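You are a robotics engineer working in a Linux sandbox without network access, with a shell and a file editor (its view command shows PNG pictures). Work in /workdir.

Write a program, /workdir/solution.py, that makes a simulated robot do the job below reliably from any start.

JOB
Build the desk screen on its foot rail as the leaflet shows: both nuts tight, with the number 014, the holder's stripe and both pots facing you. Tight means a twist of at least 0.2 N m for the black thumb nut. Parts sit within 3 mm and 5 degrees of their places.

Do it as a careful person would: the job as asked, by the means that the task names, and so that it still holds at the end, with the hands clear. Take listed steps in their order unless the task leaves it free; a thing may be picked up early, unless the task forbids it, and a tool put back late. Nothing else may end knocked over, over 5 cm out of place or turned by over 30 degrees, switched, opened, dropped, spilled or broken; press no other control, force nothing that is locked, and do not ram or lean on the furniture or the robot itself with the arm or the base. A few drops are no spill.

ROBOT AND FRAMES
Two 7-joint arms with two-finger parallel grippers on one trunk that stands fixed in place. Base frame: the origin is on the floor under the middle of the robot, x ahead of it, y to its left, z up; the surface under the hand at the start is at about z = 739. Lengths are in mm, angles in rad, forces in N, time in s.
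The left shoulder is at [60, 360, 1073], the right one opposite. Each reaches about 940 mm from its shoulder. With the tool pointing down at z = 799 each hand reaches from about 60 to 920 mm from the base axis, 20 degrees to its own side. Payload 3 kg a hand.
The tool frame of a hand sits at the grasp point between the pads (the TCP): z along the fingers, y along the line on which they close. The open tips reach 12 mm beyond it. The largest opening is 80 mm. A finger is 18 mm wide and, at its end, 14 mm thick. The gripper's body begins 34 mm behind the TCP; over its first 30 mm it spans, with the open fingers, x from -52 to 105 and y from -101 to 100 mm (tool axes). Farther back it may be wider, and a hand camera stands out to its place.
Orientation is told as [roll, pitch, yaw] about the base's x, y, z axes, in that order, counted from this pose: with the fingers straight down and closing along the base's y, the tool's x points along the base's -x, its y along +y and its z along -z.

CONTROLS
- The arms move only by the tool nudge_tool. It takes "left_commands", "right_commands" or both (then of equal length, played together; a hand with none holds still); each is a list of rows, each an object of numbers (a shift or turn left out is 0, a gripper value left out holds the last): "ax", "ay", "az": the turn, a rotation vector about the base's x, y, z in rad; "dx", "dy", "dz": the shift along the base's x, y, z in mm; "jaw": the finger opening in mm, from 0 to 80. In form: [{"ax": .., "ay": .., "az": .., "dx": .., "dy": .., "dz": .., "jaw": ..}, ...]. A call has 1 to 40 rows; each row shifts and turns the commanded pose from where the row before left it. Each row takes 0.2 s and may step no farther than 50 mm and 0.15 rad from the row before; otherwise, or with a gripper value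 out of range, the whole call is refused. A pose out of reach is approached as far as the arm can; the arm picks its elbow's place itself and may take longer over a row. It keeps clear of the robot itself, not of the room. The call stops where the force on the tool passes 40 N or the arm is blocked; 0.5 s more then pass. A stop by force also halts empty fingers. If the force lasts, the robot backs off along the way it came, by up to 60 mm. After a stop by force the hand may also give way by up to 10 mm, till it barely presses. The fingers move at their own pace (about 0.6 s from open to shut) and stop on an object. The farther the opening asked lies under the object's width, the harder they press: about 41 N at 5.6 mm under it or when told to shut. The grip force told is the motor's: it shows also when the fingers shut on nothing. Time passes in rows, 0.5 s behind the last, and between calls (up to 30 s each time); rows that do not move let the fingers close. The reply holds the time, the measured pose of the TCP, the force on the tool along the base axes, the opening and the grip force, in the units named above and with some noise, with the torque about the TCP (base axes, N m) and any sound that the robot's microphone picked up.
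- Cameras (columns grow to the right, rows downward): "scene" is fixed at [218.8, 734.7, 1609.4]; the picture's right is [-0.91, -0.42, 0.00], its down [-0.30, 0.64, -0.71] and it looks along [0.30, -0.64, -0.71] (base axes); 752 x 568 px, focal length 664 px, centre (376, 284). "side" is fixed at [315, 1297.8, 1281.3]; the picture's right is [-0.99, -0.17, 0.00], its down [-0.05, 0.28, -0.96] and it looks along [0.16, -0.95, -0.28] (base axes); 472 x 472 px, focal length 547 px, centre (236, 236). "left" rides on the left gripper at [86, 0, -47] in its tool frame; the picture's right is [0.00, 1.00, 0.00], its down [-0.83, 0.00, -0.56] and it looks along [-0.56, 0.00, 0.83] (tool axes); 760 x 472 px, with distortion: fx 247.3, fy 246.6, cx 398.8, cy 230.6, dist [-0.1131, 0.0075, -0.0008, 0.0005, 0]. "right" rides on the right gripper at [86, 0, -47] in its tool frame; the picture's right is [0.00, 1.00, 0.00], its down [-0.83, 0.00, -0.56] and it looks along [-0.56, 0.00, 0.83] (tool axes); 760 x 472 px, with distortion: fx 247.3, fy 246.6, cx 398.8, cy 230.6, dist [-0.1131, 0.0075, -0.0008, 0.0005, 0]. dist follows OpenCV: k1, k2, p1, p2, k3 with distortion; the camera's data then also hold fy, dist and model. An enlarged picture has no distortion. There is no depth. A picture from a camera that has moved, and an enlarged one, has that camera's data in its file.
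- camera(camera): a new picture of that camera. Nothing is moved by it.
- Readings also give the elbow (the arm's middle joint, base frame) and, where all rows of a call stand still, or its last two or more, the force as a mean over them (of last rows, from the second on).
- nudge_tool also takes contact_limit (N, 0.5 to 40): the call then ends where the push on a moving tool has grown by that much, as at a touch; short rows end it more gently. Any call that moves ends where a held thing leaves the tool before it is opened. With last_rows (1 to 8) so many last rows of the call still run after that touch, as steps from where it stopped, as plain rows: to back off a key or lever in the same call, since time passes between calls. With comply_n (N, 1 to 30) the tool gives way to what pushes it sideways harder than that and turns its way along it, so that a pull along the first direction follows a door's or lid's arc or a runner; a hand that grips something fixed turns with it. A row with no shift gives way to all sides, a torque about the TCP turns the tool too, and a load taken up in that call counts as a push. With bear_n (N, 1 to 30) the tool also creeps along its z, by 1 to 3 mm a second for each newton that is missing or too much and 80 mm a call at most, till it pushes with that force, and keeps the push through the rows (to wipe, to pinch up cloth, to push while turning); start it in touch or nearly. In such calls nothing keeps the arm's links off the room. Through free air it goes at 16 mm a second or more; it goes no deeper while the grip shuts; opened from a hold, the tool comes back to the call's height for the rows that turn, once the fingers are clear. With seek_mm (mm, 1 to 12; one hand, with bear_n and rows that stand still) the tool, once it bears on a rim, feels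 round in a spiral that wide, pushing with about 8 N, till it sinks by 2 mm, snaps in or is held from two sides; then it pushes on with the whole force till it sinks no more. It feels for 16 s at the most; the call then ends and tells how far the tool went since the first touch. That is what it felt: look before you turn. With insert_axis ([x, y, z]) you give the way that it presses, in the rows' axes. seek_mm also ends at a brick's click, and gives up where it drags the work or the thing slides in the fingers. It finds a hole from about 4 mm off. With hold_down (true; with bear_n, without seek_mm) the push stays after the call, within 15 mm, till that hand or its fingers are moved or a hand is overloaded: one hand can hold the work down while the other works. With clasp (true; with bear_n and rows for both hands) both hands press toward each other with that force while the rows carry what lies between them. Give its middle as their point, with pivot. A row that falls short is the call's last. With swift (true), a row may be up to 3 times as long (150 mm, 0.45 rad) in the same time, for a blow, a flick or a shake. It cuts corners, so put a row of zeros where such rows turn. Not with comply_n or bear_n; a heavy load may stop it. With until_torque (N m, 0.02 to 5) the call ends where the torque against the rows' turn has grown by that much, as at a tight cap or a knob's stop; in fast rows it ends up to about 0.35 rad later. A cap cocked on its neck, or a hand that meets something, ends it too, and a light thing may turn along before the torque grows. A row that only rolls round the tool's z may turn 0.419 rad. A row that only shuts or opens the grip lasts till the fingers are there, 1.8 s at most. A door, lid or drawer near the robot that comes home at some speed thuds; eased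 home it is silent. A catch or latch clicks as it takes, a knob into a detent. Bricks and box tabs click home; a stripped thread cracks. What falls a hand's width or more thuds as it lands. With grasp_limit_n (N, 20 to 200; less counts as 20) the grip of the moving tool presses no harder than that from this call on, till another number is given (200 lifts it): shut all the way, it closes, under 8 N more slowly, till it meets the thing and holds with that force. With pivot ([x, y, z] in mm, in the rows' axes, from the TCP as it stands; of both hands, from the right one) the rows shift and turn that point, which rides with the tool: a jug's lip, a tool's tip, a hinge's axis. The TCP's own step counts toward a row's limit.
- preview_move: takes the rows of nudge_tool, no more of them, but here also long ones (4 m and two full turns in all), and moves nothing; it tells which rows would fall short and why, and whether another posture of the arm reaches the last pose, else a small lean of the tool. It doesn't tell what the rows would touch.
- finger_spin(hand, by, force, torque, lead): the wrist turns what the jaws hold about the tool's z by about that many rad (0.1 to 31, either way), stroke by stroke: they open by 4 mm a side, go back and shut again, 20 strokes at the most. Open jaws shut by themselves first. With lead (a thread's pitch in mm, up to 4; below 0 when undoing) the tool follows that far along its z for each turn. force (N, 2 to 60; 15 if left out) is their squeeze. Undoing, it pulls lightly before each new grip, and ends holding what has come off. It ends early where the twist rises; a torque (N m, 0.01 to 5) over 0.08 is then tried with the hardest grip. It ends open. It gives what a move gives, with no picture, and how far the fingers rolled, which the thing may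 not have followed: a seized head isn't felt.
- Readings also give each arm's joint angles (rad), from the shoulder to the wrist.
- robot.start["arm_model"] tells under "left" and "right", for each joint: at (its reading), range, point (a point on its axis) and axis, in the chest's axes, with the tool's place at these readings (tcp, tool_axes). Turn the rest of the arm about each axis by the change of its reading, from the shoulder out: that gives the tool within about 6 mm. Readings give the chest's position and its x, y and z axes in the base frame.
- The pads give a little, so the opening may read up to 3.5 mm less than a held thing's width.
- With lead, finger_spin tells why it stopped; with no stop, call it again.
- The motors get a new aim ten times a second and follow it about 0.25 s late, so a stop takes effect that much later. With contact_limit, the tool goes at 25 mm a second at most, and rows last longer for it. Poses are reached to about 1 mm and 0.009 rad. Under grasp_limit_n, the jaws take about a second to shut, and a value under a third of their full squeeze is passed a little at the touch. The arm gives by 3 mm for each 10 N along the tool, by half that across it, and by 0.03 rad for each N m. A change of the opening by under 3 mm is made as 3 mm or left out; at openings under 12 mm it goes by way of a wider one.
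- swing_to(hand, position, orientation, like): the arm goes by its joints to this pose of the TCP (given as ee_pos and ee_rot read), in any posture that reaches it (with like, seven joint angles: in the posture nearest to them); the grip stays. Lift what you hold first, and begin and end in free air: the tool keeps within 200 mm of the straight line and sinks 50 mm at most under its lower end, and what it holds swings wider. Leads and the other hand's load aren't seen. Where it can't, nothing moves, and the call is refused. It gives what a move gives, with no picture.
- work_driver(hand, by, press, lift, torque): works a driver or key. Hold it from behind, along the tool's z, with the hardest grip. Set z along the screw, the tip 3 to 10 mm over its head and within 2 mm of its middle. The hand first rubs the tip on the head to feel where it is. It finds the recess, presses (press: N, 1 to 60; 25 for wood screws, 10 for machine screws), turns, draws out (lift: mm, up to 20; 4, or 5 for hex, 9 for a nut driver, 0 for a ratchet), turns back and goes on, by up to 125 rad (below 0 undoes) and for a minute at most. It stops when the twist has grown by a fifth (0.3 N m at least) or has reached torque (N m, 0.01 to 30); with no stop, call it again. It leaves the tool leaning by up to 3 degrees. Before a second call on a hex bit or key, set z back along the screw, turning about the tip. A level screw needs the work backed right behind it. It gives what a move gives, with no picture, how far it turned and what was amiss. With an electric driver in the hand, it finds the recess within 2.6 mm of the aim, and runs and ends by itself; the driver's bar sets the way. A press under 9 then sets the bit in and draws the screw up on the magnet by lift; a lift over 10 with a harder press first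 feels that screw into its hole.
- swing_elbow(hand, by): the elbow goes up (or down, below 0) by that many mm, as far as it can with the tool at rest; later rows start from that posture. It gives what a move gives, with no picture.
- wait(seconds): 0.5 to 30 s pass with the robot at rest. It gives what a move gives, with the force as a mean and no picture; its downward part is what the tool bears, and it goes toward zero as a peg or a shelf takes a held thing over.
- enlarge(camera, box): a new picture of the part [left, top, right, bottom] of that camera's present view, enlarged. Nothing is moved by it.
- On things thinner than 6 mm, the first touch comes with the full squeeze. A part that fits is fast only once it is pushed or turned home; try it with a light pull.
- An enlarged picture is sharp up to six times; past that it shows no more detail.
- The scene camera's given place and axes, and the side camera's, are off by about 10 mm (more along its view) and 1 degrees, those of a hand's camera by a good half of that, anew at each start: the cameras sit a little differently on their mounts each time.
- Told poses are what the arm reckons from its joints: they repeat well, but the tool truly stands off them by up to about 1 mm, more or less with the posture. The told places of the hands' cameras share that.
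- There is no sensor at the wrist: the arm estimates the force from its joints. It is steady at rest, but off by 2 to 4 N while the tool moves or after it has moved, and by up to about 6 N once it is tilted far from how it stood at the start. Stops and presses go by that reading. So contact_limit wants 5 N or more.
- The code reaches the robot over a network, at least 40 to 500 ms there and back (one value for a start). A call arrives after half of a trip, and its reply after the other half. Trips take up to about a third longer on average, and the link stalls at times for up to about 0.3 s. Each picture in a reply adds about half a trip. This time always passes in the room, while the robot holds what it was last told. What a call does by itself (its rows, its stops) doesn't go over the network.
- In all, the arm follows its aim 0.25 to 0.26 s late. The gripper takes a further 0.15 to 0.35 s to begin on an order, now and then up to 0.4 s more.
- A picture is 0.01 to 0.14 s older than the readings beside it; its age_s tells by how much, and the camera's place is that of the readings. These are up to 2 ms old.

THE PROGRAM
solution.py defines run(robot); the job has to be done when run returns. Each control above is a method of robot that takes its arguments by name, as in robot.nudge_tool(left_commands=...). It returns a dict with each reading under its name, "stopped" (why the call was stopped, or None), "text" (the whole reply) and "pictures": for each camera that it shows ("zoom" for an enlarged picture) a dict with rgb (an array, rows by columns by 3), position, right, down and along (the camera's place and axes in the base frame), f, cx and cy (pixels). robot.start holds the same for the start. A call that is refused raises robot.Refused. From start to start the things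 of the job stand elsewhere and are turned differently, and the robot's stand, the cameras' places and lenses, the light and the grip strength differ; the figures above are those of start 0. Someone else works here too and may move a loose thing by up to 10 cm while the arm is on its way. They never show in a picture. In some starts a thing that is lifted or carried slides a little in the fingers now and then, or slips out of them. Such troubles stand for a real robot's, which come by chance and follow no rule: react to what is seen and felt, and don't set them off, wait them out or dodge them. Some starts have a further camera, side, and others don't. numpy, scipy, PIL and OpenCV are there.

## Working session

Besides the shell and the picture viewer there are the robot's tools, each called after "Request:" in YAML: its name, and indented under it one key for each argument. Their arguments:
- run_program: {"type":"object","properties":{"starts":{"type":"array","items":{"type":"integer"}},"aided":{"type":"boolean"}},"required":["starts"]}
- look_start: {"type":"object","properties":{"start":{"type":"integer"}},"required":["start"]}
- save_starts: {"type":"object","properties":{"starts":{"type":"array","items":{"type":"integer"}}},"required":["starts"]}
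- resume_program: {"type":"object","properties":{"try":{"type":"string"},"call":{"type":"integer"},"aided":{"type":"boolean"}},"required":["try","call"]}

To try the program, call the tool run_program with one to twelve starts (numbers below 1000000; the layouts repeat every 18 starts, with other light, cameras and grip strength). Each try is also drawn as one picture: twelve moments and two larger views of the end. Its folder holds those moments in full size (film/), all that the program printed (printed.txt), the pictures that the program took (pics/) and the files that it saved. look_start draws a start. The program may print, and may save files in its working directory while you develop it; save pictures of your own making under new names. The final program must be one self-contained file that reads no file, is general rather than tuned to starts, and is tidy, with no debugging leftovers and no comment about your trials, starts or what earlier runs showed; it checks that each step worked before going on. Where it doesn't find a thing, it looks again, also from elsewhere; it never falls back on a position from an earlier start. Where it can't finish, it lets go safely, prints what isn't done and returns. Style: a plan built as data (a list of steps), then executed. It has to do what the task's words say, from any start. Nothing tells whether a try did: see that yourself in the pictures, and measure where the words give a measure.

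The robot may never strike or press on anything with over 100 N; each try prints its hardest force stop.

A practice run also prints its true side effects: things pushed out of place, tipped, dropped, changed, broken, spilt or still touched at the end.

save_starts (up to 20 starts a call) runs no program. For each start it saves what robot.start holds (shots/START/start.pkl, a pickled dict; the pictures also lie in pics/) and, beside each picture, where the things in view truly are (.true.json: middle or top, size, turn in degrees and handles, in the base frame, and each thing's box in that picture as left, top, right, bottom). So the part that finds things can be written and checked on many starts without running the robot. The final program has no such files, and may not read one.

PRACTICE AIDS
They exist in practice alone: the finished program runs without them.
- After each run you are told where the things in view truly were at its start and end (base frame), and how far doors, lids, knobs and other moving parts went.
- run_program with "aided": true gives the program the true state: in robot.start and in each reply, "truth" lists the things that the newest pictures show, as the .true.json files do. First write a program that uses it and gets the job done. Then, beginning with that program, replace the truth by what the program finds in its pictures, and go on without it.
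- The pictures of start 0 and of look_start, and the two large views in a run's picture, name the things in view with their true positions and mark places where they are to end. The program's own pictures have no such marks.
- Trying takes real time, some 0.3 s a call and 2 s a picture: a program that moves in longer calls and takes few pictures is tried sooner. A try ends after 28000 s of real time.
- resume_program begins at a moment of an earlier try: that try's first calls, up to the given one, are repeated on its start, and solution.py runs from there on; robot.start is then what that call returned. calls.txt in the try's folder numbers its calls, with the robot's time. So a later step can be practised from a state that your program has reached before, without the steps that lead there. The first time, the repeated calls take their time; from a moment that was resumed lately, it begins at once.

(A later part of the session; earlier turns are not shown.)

```bash
cd /workdir; cat dev/src/80_run* dev/src/26_steps* dev/src/37_find*
```

```text
def run(robot):
    builder = Builder(robot)
    builder.survey()
    if len(builder.world.loose) < len(KIT):
        builder.survey()
    for _ in range(3):
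        if not all(builder.perform(step) for step in PLAN) or builder.review():
            break
    builder.stand_clear()
    undone = [step.name for step in PLAN if not builder.part_of(step)]
    print("Not done: " + ", ".join(undone) if undone else "The desk screen is built.")
# ---------------------------------------------------------------- the plan: the leaflet's steps in their order

@dataclass(frozen=True)
class Step:
    name: str
    kind: str     # the part that goes in
    place: tuple  # where it ends, from the middle of the foot rail's underside
    seat: str     # the part that takes it
    depth: float  # how far it slides down into or onto that part
    joints: tuple = ((0, 0, 0),)  # its points that meet the seat first
    ahead: float = 0.0  # how far in front of its place it comes down, till the joints nearly meet


def both_ends(x):
    return (-x, 0, 0), (x, 0, 0)


DECK = RAIL_TOP + POST_TOP + TOP_RAIL_TOP
PLAN = [
    Step("left post", "post", (-SPIGOT_X, 0, RAIL_TOP), "foot rail", SPIGOT_TOP - RAIL_TOP),
    Step("right post", "post", (SPIGOT_X, 0, RAIL_TOP), "foot rail", SPIGOT_TOP - RAIL_TOP),
    Step("lower panel", "panel", (0, 0, RAIL_TOP), "post", POST_TOP, both_ends(195)),
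    Step("pocket rail", "pocket rail", (0, 0, RAIL_TOP + PANEL_TOP), "post", POST_TOP - PANEL_TOP, both_ends(195)),
    Step("upper panel", "panel", (0, 0, RAIL_TOP + PANEL_TOP + POCKET_RAIL_TOP), "post",
         POST_TOP - PANEL_TOP - POCKET_RAIL_TOP, both_ends(195)),
    Step("top rail", "top rail", (0, 0, RAIL_TOP + POST_TOP), "post", STUD_TOP - POST_TOP, both_ends(SPIGOT_X)),
    Step("left nut", "nut", (-SPIGOT_X, 0, DECK), "top rail", STUD_TOP - POST_TOP - TOP_RAIL_TOP),
    Step("right nut", "nut", (SPIGOT_X, 0, DECK), "top rail", STUD_TOP - POST_TOP - TOP_RAIL_TOP),
    Step("holder", "holder", (0, 0, DECK), "top rail", PEG_LENGTH, ((0, 0, -PEG_LENGTH),)),
    *[Step(kind, kind, (x, 0, DECK + SLOT_FLOOR), "holder", HOLDER_TOP - SLOT_FLOOR) for kind, (x, _) in TILES.items()],
    *[Step(kind, kind, (x, -39.7, RAIL_TOP + PANEL_TOP + POCKET_TOP + 4 - top), "pocket rail", HOOK - 4,
           ((0, 28.3, top - HOOK),), ahead=9) for kind, (x, top, _) in POTS.items()],
]
LAST_STEP = {step.kind: step for step in PLAN}
class Finder:
    """Searches a survey for the poses of known shapes."""

    def __init__(self, survey):
        self.survey, self.random = survey, np.random.default_rng(0)

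    def _seeds_by_colour(self, kind, shape):
        seeds, rests = [], RESTS.get(kind, FACES)
        turns = np.array([resting(shape, up, yaw, (0, 0), self.survey.table)
                          for up in (Z, Z, *rests) for yaw in np.arange(0, 2 * np.pi, 0.13)])
        for points in self.survey.clumps(int(shape.faces[0, 6])):
            count = int(min(len(points), 1500) ** 0.5 * (4 if kind == "nut" else 15 if kind in STANDS else 40))
            poses = turns[self.random.integers(len(turns), size=count)]
            places = self.random.choice(points, count)
            places[:count // 3] += 0.8 * (points.mean(0) - places[:count // 3])
            poses[:, :2, 3] += places[:, :2]
            poses[::3, 2, 3] += self.random.uniform(0, 0 if kind in STANDS else 10, len(poses[::3]))
            poses[1::3, 2, 3] += shape.levels[-1] * (poses[1::3, 2, 2] > 0.8)
            seeds += list(poses)
        return seeds

    def _seeds_by_lines(self, kind, shape):
        seeds, half = [], shape.boxes.half[0]
        axes = np.roll(np.eye(3), -half.argmax() - 1, 0)
        for ends in np.concatenate(self.survey.lines[kind != "post":2]):
            way = unit(ends[1] - ends[0])
            upright = abs(way[2]) > 0.99
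            ways = [Z] if upright else [k * unit(way * (1, 1, abs(way[2]) > 0.04)) for k in SIDES]
            for way, roll in itertools.product(ways, np.arange(4) * np.pi / 2 if not upright else np.arange(0, np.pi, 0.26)):
                R = frame(way, X if upright else Z) @ turn(roll * Z) @ axes
                if (RESTS[kind] @ R[2]).max() > 0.95:
                    seeds += [pose(ends[np.argmax(signs[2] * ends @ way)] - R @ (shape.middle + signs @ axes * half), R)
                              for signs in itertools.product(SIDES, repeat=3)]
        seeds = np.reshape(seeds, (-1, 4, 4))
        height = transformed(seeds, shape.boxes[:1].corners()[0])[..., 2].min(1) - self.survey.table
        lowered = seeds.copy()
        lowered[:, 2, 3] -= height
        return [*lowered[np.abs(height) < 8], *seeds[(height > 4) & (height < 40)]]

    def _seeds_near(self, shape, T):
        """Poses that share some edges with the given one: slid along or across it, or turned on the spot."""
        half = shape.boxes.half[0]
        slides = [share * min(2 * half[k], 70) * T[:3, k] for k in range(3) if abs(T[2, k]) < 0.5
                  for share in np.linspace(-1, 1, 41)]
        spun = [twisted(T, apply(T, shape.middle), yaw * Z) for yaw in np.arange(4) * np.pi / 2]
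        spun += [on_table(shape, S, self.survey.table, 40) for S in spun]
        return [shifted(S, slide) for S in spun if S is not None for slide in slides]

    def _climb(self, shape, seeds, keep=6, stretch=0.0):
        """The likeliest few poses, each at the top of its own rise in likeness."""
        poses = np.reshape(seeds, (-1, 4, 4))
        if not len(poses):
            return []
        scores = np.concatenate([self.survey.likeness(shape, some) for some in np.array_split(poses, len(poses) // 500 + 1)])
        reach = np.linalg.norm(shape.boxes.half[0])
        for count, step in ((48, 5.0), (24, 3.5), (16, 2.5), (10, 1.5), (keep, 1.0)):
            parents = []
            for T in poses[np.argsort(-scores)[:12 * count]]:
                if len(parents) < count and all(np.abs(T - other)[:3, :3].max() > 0.4 or
                                                np.abs(T - other)[:3, 3].max() > 1.5 * step for other in parents):
                    parents.append(T)
            poses = np.repeat(parents, 24, 0)
            noise = self.random.normal(size=(len(poses), 7)) * step * (self.random.random((len(poses), 7)) < 0.6)
            noise[::24] = 0
            noise[np.repeat([abs(lowest(shape, T) - self.survey.table) < 0.01 and not stretch for T in parents], 24), 2:5] = 0
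            middles = transformed(poses, shape.middle[None])[:, 0] + noise[:, :3] * (1, 1, 0.3)
            radius = np.linalg.norm(poses[:, :2, :3] * shape.boxes.half[0], axis=(1, 2))
            turns = Rotation.from_rotvec(np.c_[noise[:, 3:5] * 0.15 / reach, noise[:, 5] / radius]).as_matrix()
            poses[:, :3, :3] = turns @ poses[:, :3, :3] * (1 + stretch * noise[:, 6] / reach)[:, None, None]
            poses[:, :3, 3] = middles - poses[:, :3, :3] @ shape.middle
            scores = self.survey.likeness(shape, poses).reshape(-1, 24)
            poses, scores = poses[24 * np.arange(len(scores)) + scores.argmax(1)], scores.max(1)
        return poses[scores >= 0.8 * scores.max()]

    def judge(self, shape, T, others, reach=4.0):
        """The pose fitted to the survey. Its support also counts the colours and how usual it is to lie like that."""
        views, table, fits = self.survey.views, self.survey.table, []
        if all(on_table(shape, T, table + level, 0.1) is None for level in shape.levels):
            fits.append(fit_pose(shape, T, views, reach, leeway_about(T, Z, 6, 2, 0.2, 0.03), others))
            T = fits[0].pose
            fits[0].support *= 0.88
        T = levelled(shape, T, 7 if shape.boxes.half.max() > 80 else 3.2)
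        for level in [] if T is None else shape.levels[:1 + (T[2, 2] > 0.8)]:
            S = on_table(shape, T, table + level, 5 + shape.levels[-1])
            if S is not None:
                fits.append(fit_pose(shape, S, views, reach, leeway_about(S, Z, 6, 0.001, 0.2, 1e-6), others))
        for fit in fits:
            fit.support *= self.survey.colour_match(shape, fit.pose, others) * (1 if fit.pose[2, 2] > 0.8 else 0.8)
            fit.support *= lowest(shape, fit.pose) > table - 4
        return max(fits, key=lambda fit: fit.merit)

    def find(self, part, known, earlier):
        """The best fit for the part beside the known ones. The earlier poses are tried too."""
        kind, shape = part.kind, part.shape
        taken = Boxes.join(part.opaque for part in known if part.kind not in STANDS or kind in STANDS)
        seeds = self._seeds_by_lines(kind, shape) if kind in LONG else self._seeds_by_colour(kind, shape)
        seeds += [shifted(twin.pose, k * gap * twin.pose[:3, 1]) for twin in known if twin.kind == kind == "panel"
                  for gap in range(30, 100, 3) for k in SIDES]
        best, tried = Fit(None), []
        for _ in range(2):
            for T in [*earlier, *self._climb(shape, seeds)]:
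                if all(max(np.array(apart(T, other)) / (2.5, 0.08)) > 1 for other in tried):
                    tried.append(T)
                    fit = self.judge(shape, T, taken)
                    if fit.merit > best.merit and (kind in STANDS or shape.opaque[:1].at(fit.pose).gaps(taken).min() > -4):
                        best = fit
            seeds = self._seeds_near(shape, best.pose) if best.merit else []
        return best

    def study(self, part, first, others):
        """The best fit among the poses of the part that could have been mistaken for the first."""
        shape, seeds = part.shape, []
        half, rests = shape.boxes.half[0], np.array(RESTS.get(part.kind, FACES))
        for R in sorted(Rotation.create_group("O").as_matrix(), key=lambda R: -np.trace(R)):
            T = first @ pose(shape.middle, R) @ pose(-shape.middle)
            usual = np.abs(np.abs(R) @ half - half).max() < 7 and (rests @ T[2, :3]).max() > 0.7
            if not seeds or usual and all(apart(like, seed)[1] > 0.1 for like in like_poses(part.kind, T) for seed in seeds):
                seeds.append(T)
        best = max((self.judge(shape, T, others, 5.0) for T in seeds), key=lambda fit: fit.evidence)
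        for axis, most in enumerate(np.minimum(half / 4 + 8, 50)):
            slides = [k * length for length in np.arange(7, most, 7) for k in SIDES]
            rivals = [self.judge(shape, shifted(best.pose, slide * best.pose[:3, axis]), others) for slide in slides]
            best = max(best, *rivals, key=lambda fit: fit.merit)
        return best

    def find_foot_rail(self):
        """The foot rail's pose, the kit's size and the merit, from the pairs of black clumps that could be its spigots."""
        tops = [points[points[:, 2] > points[:, 2].max() - 20].mean(0) for points in self.survey.clumps(BLACK)
                if len(points) < 4000]
        seeds = []
        for a, b in itertools.permutations(tops, 2):
            size = np.linalg.norm((b - a)[:2]) / (2 * SPIGOT_X)
            if 0.86 < size < 1.14 and b[1] < a[1]:
                R = size * frame(Z, np.cross(Z, b - a))
                seeds += [pose((*(a + b)[:2] / 2, self.survey.table + rise), R) for rise in range(-18, 19, 3)]
        best = None, 1.0, 0.0
        for T in self._climb(shape_of("foot rail", 1.0), seeds, keep=3, stretch=1.0):
            size = np.linalg.norm(T[:3, 0])
            shape, T = shape_of("foot rail", size), pose(T[:3, 3], frame(Z, T[:3, 1]))
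            fit = fit_pose(shape, T, self.survey.views, 4.0, (6, 6, 6, 1e-4, 1e-4, 0.1))
            best = max(best, (fit.pose, size, fit.support * self.survey.colour_match(shape, fit.pose, Boxes())),
                       key=lambda item: item[2])
        return best

    def find_leaflets(self):
        """Boxes round the sloping boards that many lines lie in."""
        lines, boards = self.survey.lines[2], []
        for _ in range(2):
            best = np.zeros(len(lines), bool), None
            for a, b in lines:
                slope = unit(b - a) * np.sign(b[2] - a[2])
                if slope[0] > 0.25:
                    board = pose(a - slope * (a[2] - self.survey.table) / slope[2], frame(slope, -Z))
                    local = apply(inverse(board), lines)
                    square = np.abs(unit(local[:, 1] - local[:, 0]))[:, 2] > 0.998
                    inside = (np.abs(local[..., 1]) < 5).all(1) & (np.abs(local[..., 0]) < 460).all(1) & square
                    best = max(best, (inside, board), key=lambda item: item[0].sum())
            inside, board = best
            if inside.sum() >= 5 and np.ptp(lines[inside] @ board[:3, 0]) > 150:
                across = apply(inverse(board), lines[inside])[..., 0]
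                spare = max(0, 450 - np.ptp(across)) * np.array([board[1, 3] > 0, board[1, 3] <= 0]) + 10
                boards.append(Boxes.spanning([(across.min() - spare[0], -2, 0), (across.max() + spare[1], 30, 335)]).at(board))
                lines = lines[~boards[-1].grown(60).contain(lines.mean(1))[:, 0]]
        return Boxes.join(boards)
```

```bash
cd /workdir; cat dev/src/60_plan* dev/src/55_* dev/src/50_*
```

```text
# ---------------------------------------------------------------- planning grips, ways and viewpoints

BACK = 45.0   # how far from a grip the hand begins to go straight in
HOVER = 25.0  # how far over its seat a part is held to be looked at
TRUNK = Boxes.spanning([(-150, -250, 0), (140, 250, 1700)])


@dataclass
class Carry:
    """One move of a part by one hand, to its seat or to a spot on the table."""
    part: Part
    hand: Hand
    grip: int
    goal: np.ndarray
    seats: bool
    cost: float


class Planner:
    def __init__(self, world, hands):
        self.world, self.hands = world, hands
        self.random, self.all_grips, self.failed = np.random.default_rng(0), {}, []

    def grips(self, part):
        if part.kind not in self.all_grips:
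            self.all_grips[part.kind] = Grips(part.kind, part.shape, self.world.size)
        return self.all_grips[part.kind]

    def place_of(self, step):
        return self.world.foot.pose @ pose(self.world.size * np.array(step.place))

    def built(self, steps):
        """The boxes of the parts that those steps put in."""
        shapes = {part.kind: part.shape for part in self.world.parts}
        return Boxes.join(shapes[step.kind].boxes.at(self.place_of(step)) for step in steps)

    def in_place(self, part, step, slack=1.0):
        return part.kind == step.kind and any(max(np.array(apart(T, self.place_of(step))) / (4.0, 0.1)) < slack
                                              for T in like_poses(part.kind, part.pose))

    @contextmanager
    def attempt(self, hand, tool):
        """Remembers the hand's goal if it meets trouble, so that later plans differ."""
        self.failed.append((hand, tool))
        yield
        self.failed.pop()

    def _failures(self, hand, tools, near):
        """How often the hand has met trouble near each of these poses."""
        return sum((np.abs(tools - tool) < (0.3, 0.3, 0.3, near)).all((1, 2)) for culprit, tool in self.failed if culprit is hand)

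    def rate(self, part, poses, obstacles, rise=BACK, care=1.0):
        """The cost of taking or leaving the part at each pose with each hand and grip; endless where it can't be done."""
        grips, poses = self.grips(part), np.reshape(poses, (-1, 4, 4))
        tools = poses[:, None] @ grips.tools
        result = np.full((len(poses), len(self.hands), len(grips.tools)), np.inf)
        p, g = np.nonzero((tools[..., 2, 2] < -0.3) & (np.abs(tools[..., 2, 1]) < 0.75))
        tools, solid = tools[p, g], Boxes.join([obstacles, TRUNK])
        gaps = np.minimum(hands_at(tools, grips.widths[g] + 8, BACK).gaps(solid, 25.0),
                          hands_at(shifted(tools, rise * Z), grips.widths[g]).gaps(solid, 25.0)).reshape(-1, FINGERS + 4)
        fingers, body = gaps[:, :FINGERS].min(1) - 0.7, gaps[:, FINGERS:].min(1)
        lever = np.linalg.norm((tools[:, :3, 3] - transformed(poses[p], part.shape.middle[None])[:, 0])[:, :2], axis=1)
        cost = grips.costs[g] + care * (2 * np.arccos(np.minimum(-tools[:, 2, 2], 1)) ** 2 + lever / 120)
        cost += np.exp(-np.abs(fingers) / 2) + 8 * np.exp(-np.abs(body) / 3.5)
        p, g, tools, cost = (item[(fingers > 0) & (body > 0)] for item in (p, g, tools, cost))
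        for k, hand in enumerate(self.hands):
            joints, room = hand.chain.reach(tools)
            able = room > 0.05
            if able.any():
                ends = np.concatenate([tools[able], tools[able] @ pose(-BACK * Z), shifted(tools[able], rise * Z)])
                postures, room = hand.chain.solve(ends, np.tile(joints[able], (3, 1)), 8)
                links = hand.chain.link_boxes(postures).gaps(obstacles, 25.0).reshape(3, able.sum(), -1).min((0, 2))
                room = room.reshape(3, -1).min(0)
                strain = 12 * np.maximum(0.4 - room, 0) ** 2 + 2 * np.exp(-np.abs(links) / 8)
                strain += 0.04 * (joints[able, 6] - Chain.EASY[6]) ** 2 + 0.3 * joints[able, 0] ** 2
                strain += 2 * self._failures(hand, tools[able], 15)
                result[p[able], k, g[able]] = np.where((room > 0.05) & (links > 0), cost[able] + strain, np.inf)
        return result.reshape(len(poses), -1)

    def rate_pick(self, part, without=()):
        """The costs of taking the part from where it is; endless if another loose part lies on it."""
        others = Boxes.join(other.boxes for other in self.world.loose if other not in (part, *without))
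        lifted = part.shape.boxes.at([shifted(part.pose, rise * Z) for rise in (0, 10, 25, BACK)])
        gaps = lifted.gaps(others).reshape(4, -1).min(1)
        covered = gaps.min() < min(gaps[0], 0) - 4
        return self.rate(part, part.pose, self.world.obstacles((part, *without))) + (np.inf if covered else 0)

    def rate_seat(self, part, step, without=()):
        """The costs of seating the part when the step's turn has come; endless if a loose part is in its way."""
        place, rise = self.place_of(step), step.depth * self.world.size + HOVER
        others = Boxes.join(other.boxes for other in self.world.loose if other not in (part, *without))
        blocked = part.shape.boxes.at([shifted(place, up * Z) for up in np.linspace(0, rise, 6)]).gaps(others).min() < 1.5
        obstacles = Boxes.join([self.world.obstacles((part, *without)), self.built(PLAN[:PLAN.index(step)])])
        costs = self.rate(part, like_poses(part.kind, place), obstacles, rise, care=2.0)
        if part.kind == "nut":
            off_axis = np.abs(self.grips(part).tools[:, :2, 2:]).max((1, 2)) > 0.1
            costs[:, np.tile(off_axis, len(self.hands))] = np.inf
        return costs + (np.inf if blocked else 0)

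    def spots(self, part, count):
        """Poses for the part on bare stretches of the table, and what speaks against each."""
        world, shape, found = self.world, part.shape, []
        others = Boxes.join([self.built(PLAN), world.leaflets] + [other.boxes for other in world.known if other is not part])
        heights = others.corners()[..., 2] - world.table
        room = CELL * ndimage.distance_transform_edt(world.bare & ~footprint(others[heights.min(1) < 50]))
        ups = RESTS.get(part.kind, FACES) if part.pose[2, 2] < 0.8 else (Z,)
        for up in ups:
            rest = resting(shape, up, 0, (0, 0), world.table)
            tall, height = footprint(others[heights.max(1) > 42]), 2 * np.abs(up) @ shape.hull.half[0]
            for other in world.loose:
                tall[cells_of(other.middle)] |= other is not part and height > 42
            yaws = self.random.uniform(-np.pi, np.pi, 16000)
            yaws[::2] = rotvec(world.foot.pose[:3, :3])[2] + np.round(yaws[::2] * 4 / np.pi) * np.pi / 4
            poses = np.tile(np.eye(4), (len(yaws), 1, 1))
            poses[:, :3, :3] = Rotation.from_rotvec(np.outer(yaws, Z)).as_matrix()
            poses[:, :2, 3] = places = self.random.uniform((330, -520), (800, 520), (len(yaws), 2))
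            corners = apply(rest, shape.hull.corners()[0])
            outline = np.unique(np.linspace(corners[:, None], corners, 9)[..., :2].reshape(-1, 2).round(), axis=0)
            clear = room[cells_of(outline @ poses[:, :2, :2].transpose(0, 2, 1) + places[:, None])].min(1)
            open_air = CELL * ndimage.distance_transform_edt(~tall)[cells_of(places)]
            against = np.maximum(1 - clear / 40, 0) * 2 + np.maximum(1 - open_air / 140, 0) * 4
            against += np.linalg.norm((places - (520, 0)) / (400, 1000), axis=1)
            against += tippy(shape, rest) * (1 + np.abs(places[:, 1]) / 300)
            rank = np.where(clear > 12, against + self.random.random(len(yaws)), np.inf)
            for _ in range(min(count // len(ups), np.isfinite(rank).sum())):
                k = rank.argmin()
                found.append((poses[k] @ rest, against[k]))
                rank += 1.5 * np.exp(-np.linalg.norm(places - places[k], axis=1) / 60)
                rank[k] = np.inf
        return np.reshape([T for T, _ in found], (-1, 4, 4)), np.array([against for _, against in found])

    def route(self, part, step, aside=False):
        """The first carry of the best series that brings the part to its seat; with aside, by way of the table."""
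        holders = [hand for hand in self.hands if hand.load is part]
        count = len(self.grips(part).tools)
        if holders:
            start = np.full((1, len(self.hands) * count), np.inf)
            start[0, self.hands.index(holders[0]) * count + holders[0].grip] = 0
        else:
            start = self.rate_pick(part)
        if not np.isfinite(start.min()):
            return None
        ends = self.rate_seat(part, step, self.world.loose if aside else ())
        spots, against = np.zeros((0, 4, 4)), np.zeros(0)
        if aside or (start + ends).min() > start.min() + ends.min() + 4 or holders and not np.isfinite(ends.min()):
            spots, against = self.spots(part, 60 if part.kind == "nut" else 150)
        obstacles = Boxes.join([self.world.obstacles([part]), self.built(PLAN[:PLAN.index(step)]).grown(5)])
        costs = np.concatenate([start, *([self.rate(part, spots, obstacles)] if len(spots) else []), ends])
        edges = np.array([(row + costs).min(1) for row in costs]) + np.r_[np.inf, against, np.zeros(len(ends))] + 3
        seats = slice(1 + len(spots), None)
        if aside or holders:
            edges[1:, seats] = np.minimum(edges[1:, seats], 40)
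        if aside:
            edges[0, seats] = np.inf
        ahead = np.r_[np.full(1 + len(spots), np.inf), np.zeros(len(ends))]
        for _ in range(3):
            ahead = np.minimum(ahead, (edges + ahead).min(1))
        node = (edges[0] + ahead).argmin()
        if not np.isfinite(edges[0, node] + ahead[node]):
            return None
        hand, grip = divmod((costs[0] + costs[node]).argmin(), count)
        goal = np.concatenate([spots, like_poses(part.kind, self.place_of(step))])[node - 1]
        return Carry(part, self.hands[hand], grip, goal, node > len(spots), edges[0, node] + ahead[node])

    def blocker(self, part, step):
        """The loose part that keeps this one from being taken or from being seated, if there is one."""
        others = [other for other in self.world.loose if other is not part]
        for costs, place in ((lambda gone: self.rate_pick(part, gone), part.pose),
                             (lambda gone: self.rate_seat(part, step, gone), self.place_of(step))):
            if not np.isfinite(costs(()).min()):
                others.sort(key=lambda other: other.boxes.gaps(part.shape.hull.at(place), 300.0).min())
                for count, other in enumerate(others):
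                    if np.isfinite(costs(others[:count + 1]).min()):
                        return other

    def shut_in(self, part, step):
        """Whether the step will make the part so hard to take that it is better put elsewhere first."""
        bare = self.world.obstacles(self.world.loose)
        now, then = (self.rate(part, part.pose, Boxes.join([bare, self.built(steps).grown(2)])) for steps in ([], [step]))
        if not then.min() > now.min() + 1:
            return False
        ends = self.rate_seat(part, LAST_STEP[part.kind], self.world.loose)
        return (then + ends).min() > now.min() + ends.min() + 3

    def _clearance(self, hand, tools, joints, obstacles, opening=None):
        boxes = [hands_at(tools, opening or hand.width)]
        if hand.load:
            boxes.append(hand.load.shape.boxes.at(tools @ inverse(hand.grasp)))
        gaps = [some.gaps(Boxes.join([obstacles, TRUNK]), 32.0) for some in boxes]
        gaps.append(hand.chain.link_boxes(joints).gaps(obstacles, 32.0))
        return np.min([gap.reshape(len(tools), -1).min(1) for gap in gaps], axis=0)

    def _around(self, hand):
        """What a hand has to keep clear of on its way."""
        world = self.world.obstacles([hand.load])
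        return Boxes.join([world, world[0].grown(28)] + [other.boxes.grown(25) for other in self.hands if other is not hand])

    def _exits(self, hand, T, joints, obstacles, margin, opening=None):
        """Places in free air that the tool reaches from T in a straight line: (effort, pose, posture)."""
        inward, exits = unit((hand.chain.shoulder - T[:3, 3]) * (1, 1, 0)), []
        lengths = np.arange(0, 421, 20)
        for way in np.unique(unit([Z, 2 * Z + inward, -T[:3, 2], Z + 2 * inward]).round(1), axis=0):
            tools = np.array([shifted(T, length * way) for length in lengths])
            postures, room = hand.chain.solve(tools, np.tile(joints, (len(tools), 1)), 10)
            gaps = self._clearance(hand, tools, postures, obstacles, opening)
            free = np.logical_and.accumulate((lengths == 0) | (room >= 0.02) & (gaps > min(gaps[0] - 1, 6)))
            exits += [(lengths[k] * (1.5 - way[2] / 2), tools[k], postures[k]) for k in np.nonzero(free & (gaps > margin))[0][::3]]
        return exits

    def way(self, hand, goal, opening=None):
        """A way to the goal through free air: the tool's poses and the postures at its stages, or None."""
        (posture,), (room,) = hand.chain.reach(goal[None])
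        obstacles = self._around(hand)
        for margin in (30, 18, 8) if room >= 0 else ():
            pairs = itertools.product(self._exits(hand, hand.aim, hand.joints, obstacles, margin),
                                      self._exits(hand, goal, posture, obstacles, margin, opening))
            pairs = sorted(pairs, key=lambda pair: pair[0][0] + pair[1][0] + apart(pair[0][1], pair[1][1])[0])
            for bulge, ((_, first, a), (_, last, b)) in itertools.product((0, 0.5), pairs[:30] + pairs[30::4]):
                share = np.linspace(0, 1, 2 + int(np.abs(b - a) @ (30, 30, 30, 25, 15, 15, 10)))[:, None]
                postures = a + share * (b - a) - bulge * np.sin(np.pi * share) * np.eye(7)[1]
                tools = hand.chain.forward(postures)[0]
                if all(self._clearance(hand, tools[::n], postures[::n], obstacles, opening).min() > margin - 4 for n in (5, 1)):
                    tools[0], tools[-1] = first, last
                    stages = np.unique(np.linspace(0, len(tools) - 1, 2 + len(tools) // 45 + 3 * (bulge > 0)).astype(int))
                    return tools[stages], postures[stages]

    def viewpoints(self, hand, subject, earlier):
        """Tool poses from which the hand's camera adds the most to the earlier views of the subject, the best first."""
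        tools = []
        for yaw, dip, distance in itertools.product(np.arange(-7, 9) * np.pi / 8, np.linspace(0.15, 1.2, 5), (190, 270, 370, 500)):
            R, sight = pointing(yaw, min(0, dip - 0.75)), distance * turn(yaw * Z) @ turn(dip * Y) @ X
            tools.append(pose(subject.points.mean(0) - sight - R @ hand.mount[:3, 3], R))
        tools = np.array(tools)
        joints, room = hand.chain.reach(tools)
        free = (room > 0.15) & (self._clearance(hand, tools, joints, self._around(hand), OPEN) > 24)
        if not free.any():
            return []
        tools, joints = tools[free], joints[free]
        score = subject.worth(tools @ hand.mount, [view.camera for view in earlier]) + self.random.uniform(0, 0.1, len(tools))
        score -= 0.12 * np.abs(joints - hand.joints).max(1) + self._failures(hand, tools, 60)
        return tools[np.argsort(-score)[:np.isfinite(score).sum()]]
class Subject:
    """The edges of some parts round a point, and how well pictures would pin those parts down."""

    def __init__(self, parts, point, radius, screens):
        self.pieces = []
        for part in parts:
            edges = part.shape.edges[np.linalg.norm(apply(part.pose, part.shape.edges[:, :3]) - point, axis=1) < radius]
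            others = Boxes.join([screens] + [other.opaque for other in parts if other is not part])
            self.pieces += [(part, thinned(edges, 100), others)] * (len(edges) > 1)
        self.points = np.concatenate([apply(part.pose, edges[:, :3]) for part, edges, _ in self.pieces])
        self.front = parts[0].pose[:3, 1] * (parts[0].kind in MARKED)

    def insight(self, camera):
        """For each part, the inverse covariance of its shift and its turn (in mm at its rim) after one picture."""
        eye, result = camera[:3, 3], []
        for part, edges, others in self.pieces:
            points, _, seen = part.shape.outline(apply(inverse(part.pose), eye), edges)
            points = apply(part.pose, points)
            (x, y, z), lever, sight = apply(inverse(camera), points).T, points - points.mean(0), points.mean(0) - eye
            seen &= (np.abs(x) < z) & (y > -0.75 * z) & (y < 0.75 * z - np.minimum(np.abs(x), 0.45 * z)) & ~others.hide(eye, points)
            across = unit(np.cross(edges[:, 3:6] @ part.pose[:3, :3].T, points - eye))
            slope = np.c_[across, np.cross(lever, across) / np.linalg.norm(lever, axis=1).max()][seen] / (0.5 + z[seen, None] / 400)
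            doubt = np.linalg.inv(slope.T @ slope + np.eye(6) / 10 ** 2) + 0.3 ** 2 * np.eye(6)
            doubt[:3, :3] += np.outer(sight, sight) * 0.007 ** 2
            result.append(np.linalg.inv(doubt))
        return np.array(result)

    def worth(self, cameras, earlier):
        """How good each camera's picture would be beside those of the earlier cameras."""
        def sharpness(insights):
            return -2 * np.log(np.linalg.inv(insights).diagonal(axis1=-2, axis2=-1)).mean((1, 2))
        insights = np.array([self.insight(camera) for camera in cameras])
        worth = sharpness(insights + sum(map(self.insight, earlier))) + 0.2 * sharpness(insights)
        sights = unit(self.points.mean(0) - cameras[:, :3, 3])
        facing = np.abs(sights @ self.front)
        for camera in earlier:
            sight = unit(self.points.mean(0) - camera[:3, 3])
            worth -= 5 * np.maximum(sights @ sight - 0.7, 0)
            facing = np.maximum(facing, abs(sight @ self.front))
        return np.where(sharpness(insights) > -6, worth + 2.5 * facing, -np.inf)
# ---------------------------------------------------------------- what is where

KIT = ("top rail", "pocket rail", "nut", "nut", "cup", "caddy", "panel", "panel", "post", "post", "holder",
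       "tile 4", "tile 0", "tile 1")  # in the order in which they are looked for


class World:
    """The table, the foot rail and the parts, as last seen. A part that isn't found has no pose."""

    def __init__(self):
        self.table, self.size, self.foot = 739.0, 1.0, None
        self.parts, self.leaflets, self.bare, self.greys = [], Boxes(), None, None

    @property
    def known(self):
        return [part for part in self.parts if part.pose is not None]

    @property
    def loose(self):
        return [part for part in self.known if part.kind in KIT and not part.fixed]

    def obstacles(self, without=()):
        top = Boxes.spanning([(*AREA[0] - (0, 300), self.table - 80), (*AREA[1] + 300, self.table)])
        return Boxes.join([top, self.leaflets.grown((25, 3, 15))] + [p.boxes for p in self.known if p not in without])

    def screens(self, part):
        """What may hide the part."""
        return Boxes.join(other.opaque for other in self.known if other is not part)

    def take_stock(self, views):
        """Searches a survey's views for all that isn't built in yet."""
        survey = Survey(views, self.table)
        finder, first = Finder(survey), self.foot is None
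        if first and not self._find_foot_rail(finder):
            return
        survey.cover(self.leaflets)
        earlier = [(part.kind, part.pose) for part in self.known if not part.fixed]
        for part in self.known:
            if part.fixed:
                survey.cover(part.boxes, part.shape.faces[:, 6])
            else:
                part.pose = None
        for part in self.parts:
            if part.pose is None:
                fit = finder.find(part, self.known, [T for kind, T in earlier if kind == part.kind])
                part.merit = fit.merit
                if fit.merit > (0.17 if part.kind in TILES else 0.28 if part.kind in LONG + STANDS else 0.2):
                    part.pose = fit.pose
                    survey.cover(part.boxes, part.shape.faces[:, 6])
                if first and part.kind in ("pocket rail", "holder"):
                    self._adjust(survey)
        self.greys = survey.greys
        self.bare = survey.bare_table(Boxes.join(part.boxes for part in self.loose if part.kind != "panel"))

    def _find_foot_rail(self, finder):
        T, self.size, merit = finder.find_foot_rail()
        if merit > 0.25:
            self.parts = [Part(kind, shape_of(kind, self.size)) for kind in ("foot rail", *KIT, *STANDS)]
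            self.foot = self.parts[0]
            self.foot.pose, self.foot.fixed, self.table = T, True, T[2, 3]
            self._adjust(finder.survey)
            self.leaflets = finder.find_leaflets()
        return self.foot is not None

    def _adjust(self, survey):
        flat = [part for part in self.known if part.kind in ("foot rail", "top rail", "pocket rail", "nut", "post")
                and on_table(part.shape, part.pose, self.table, 0.5) is not None]
        self.size = adjust(survey.views, flat, self.size)
        self.table = survey.table = self.foot.pose[2, 3]
        for part in self.parts:
            part.shape = shape_of(part.kind, self.size)
```

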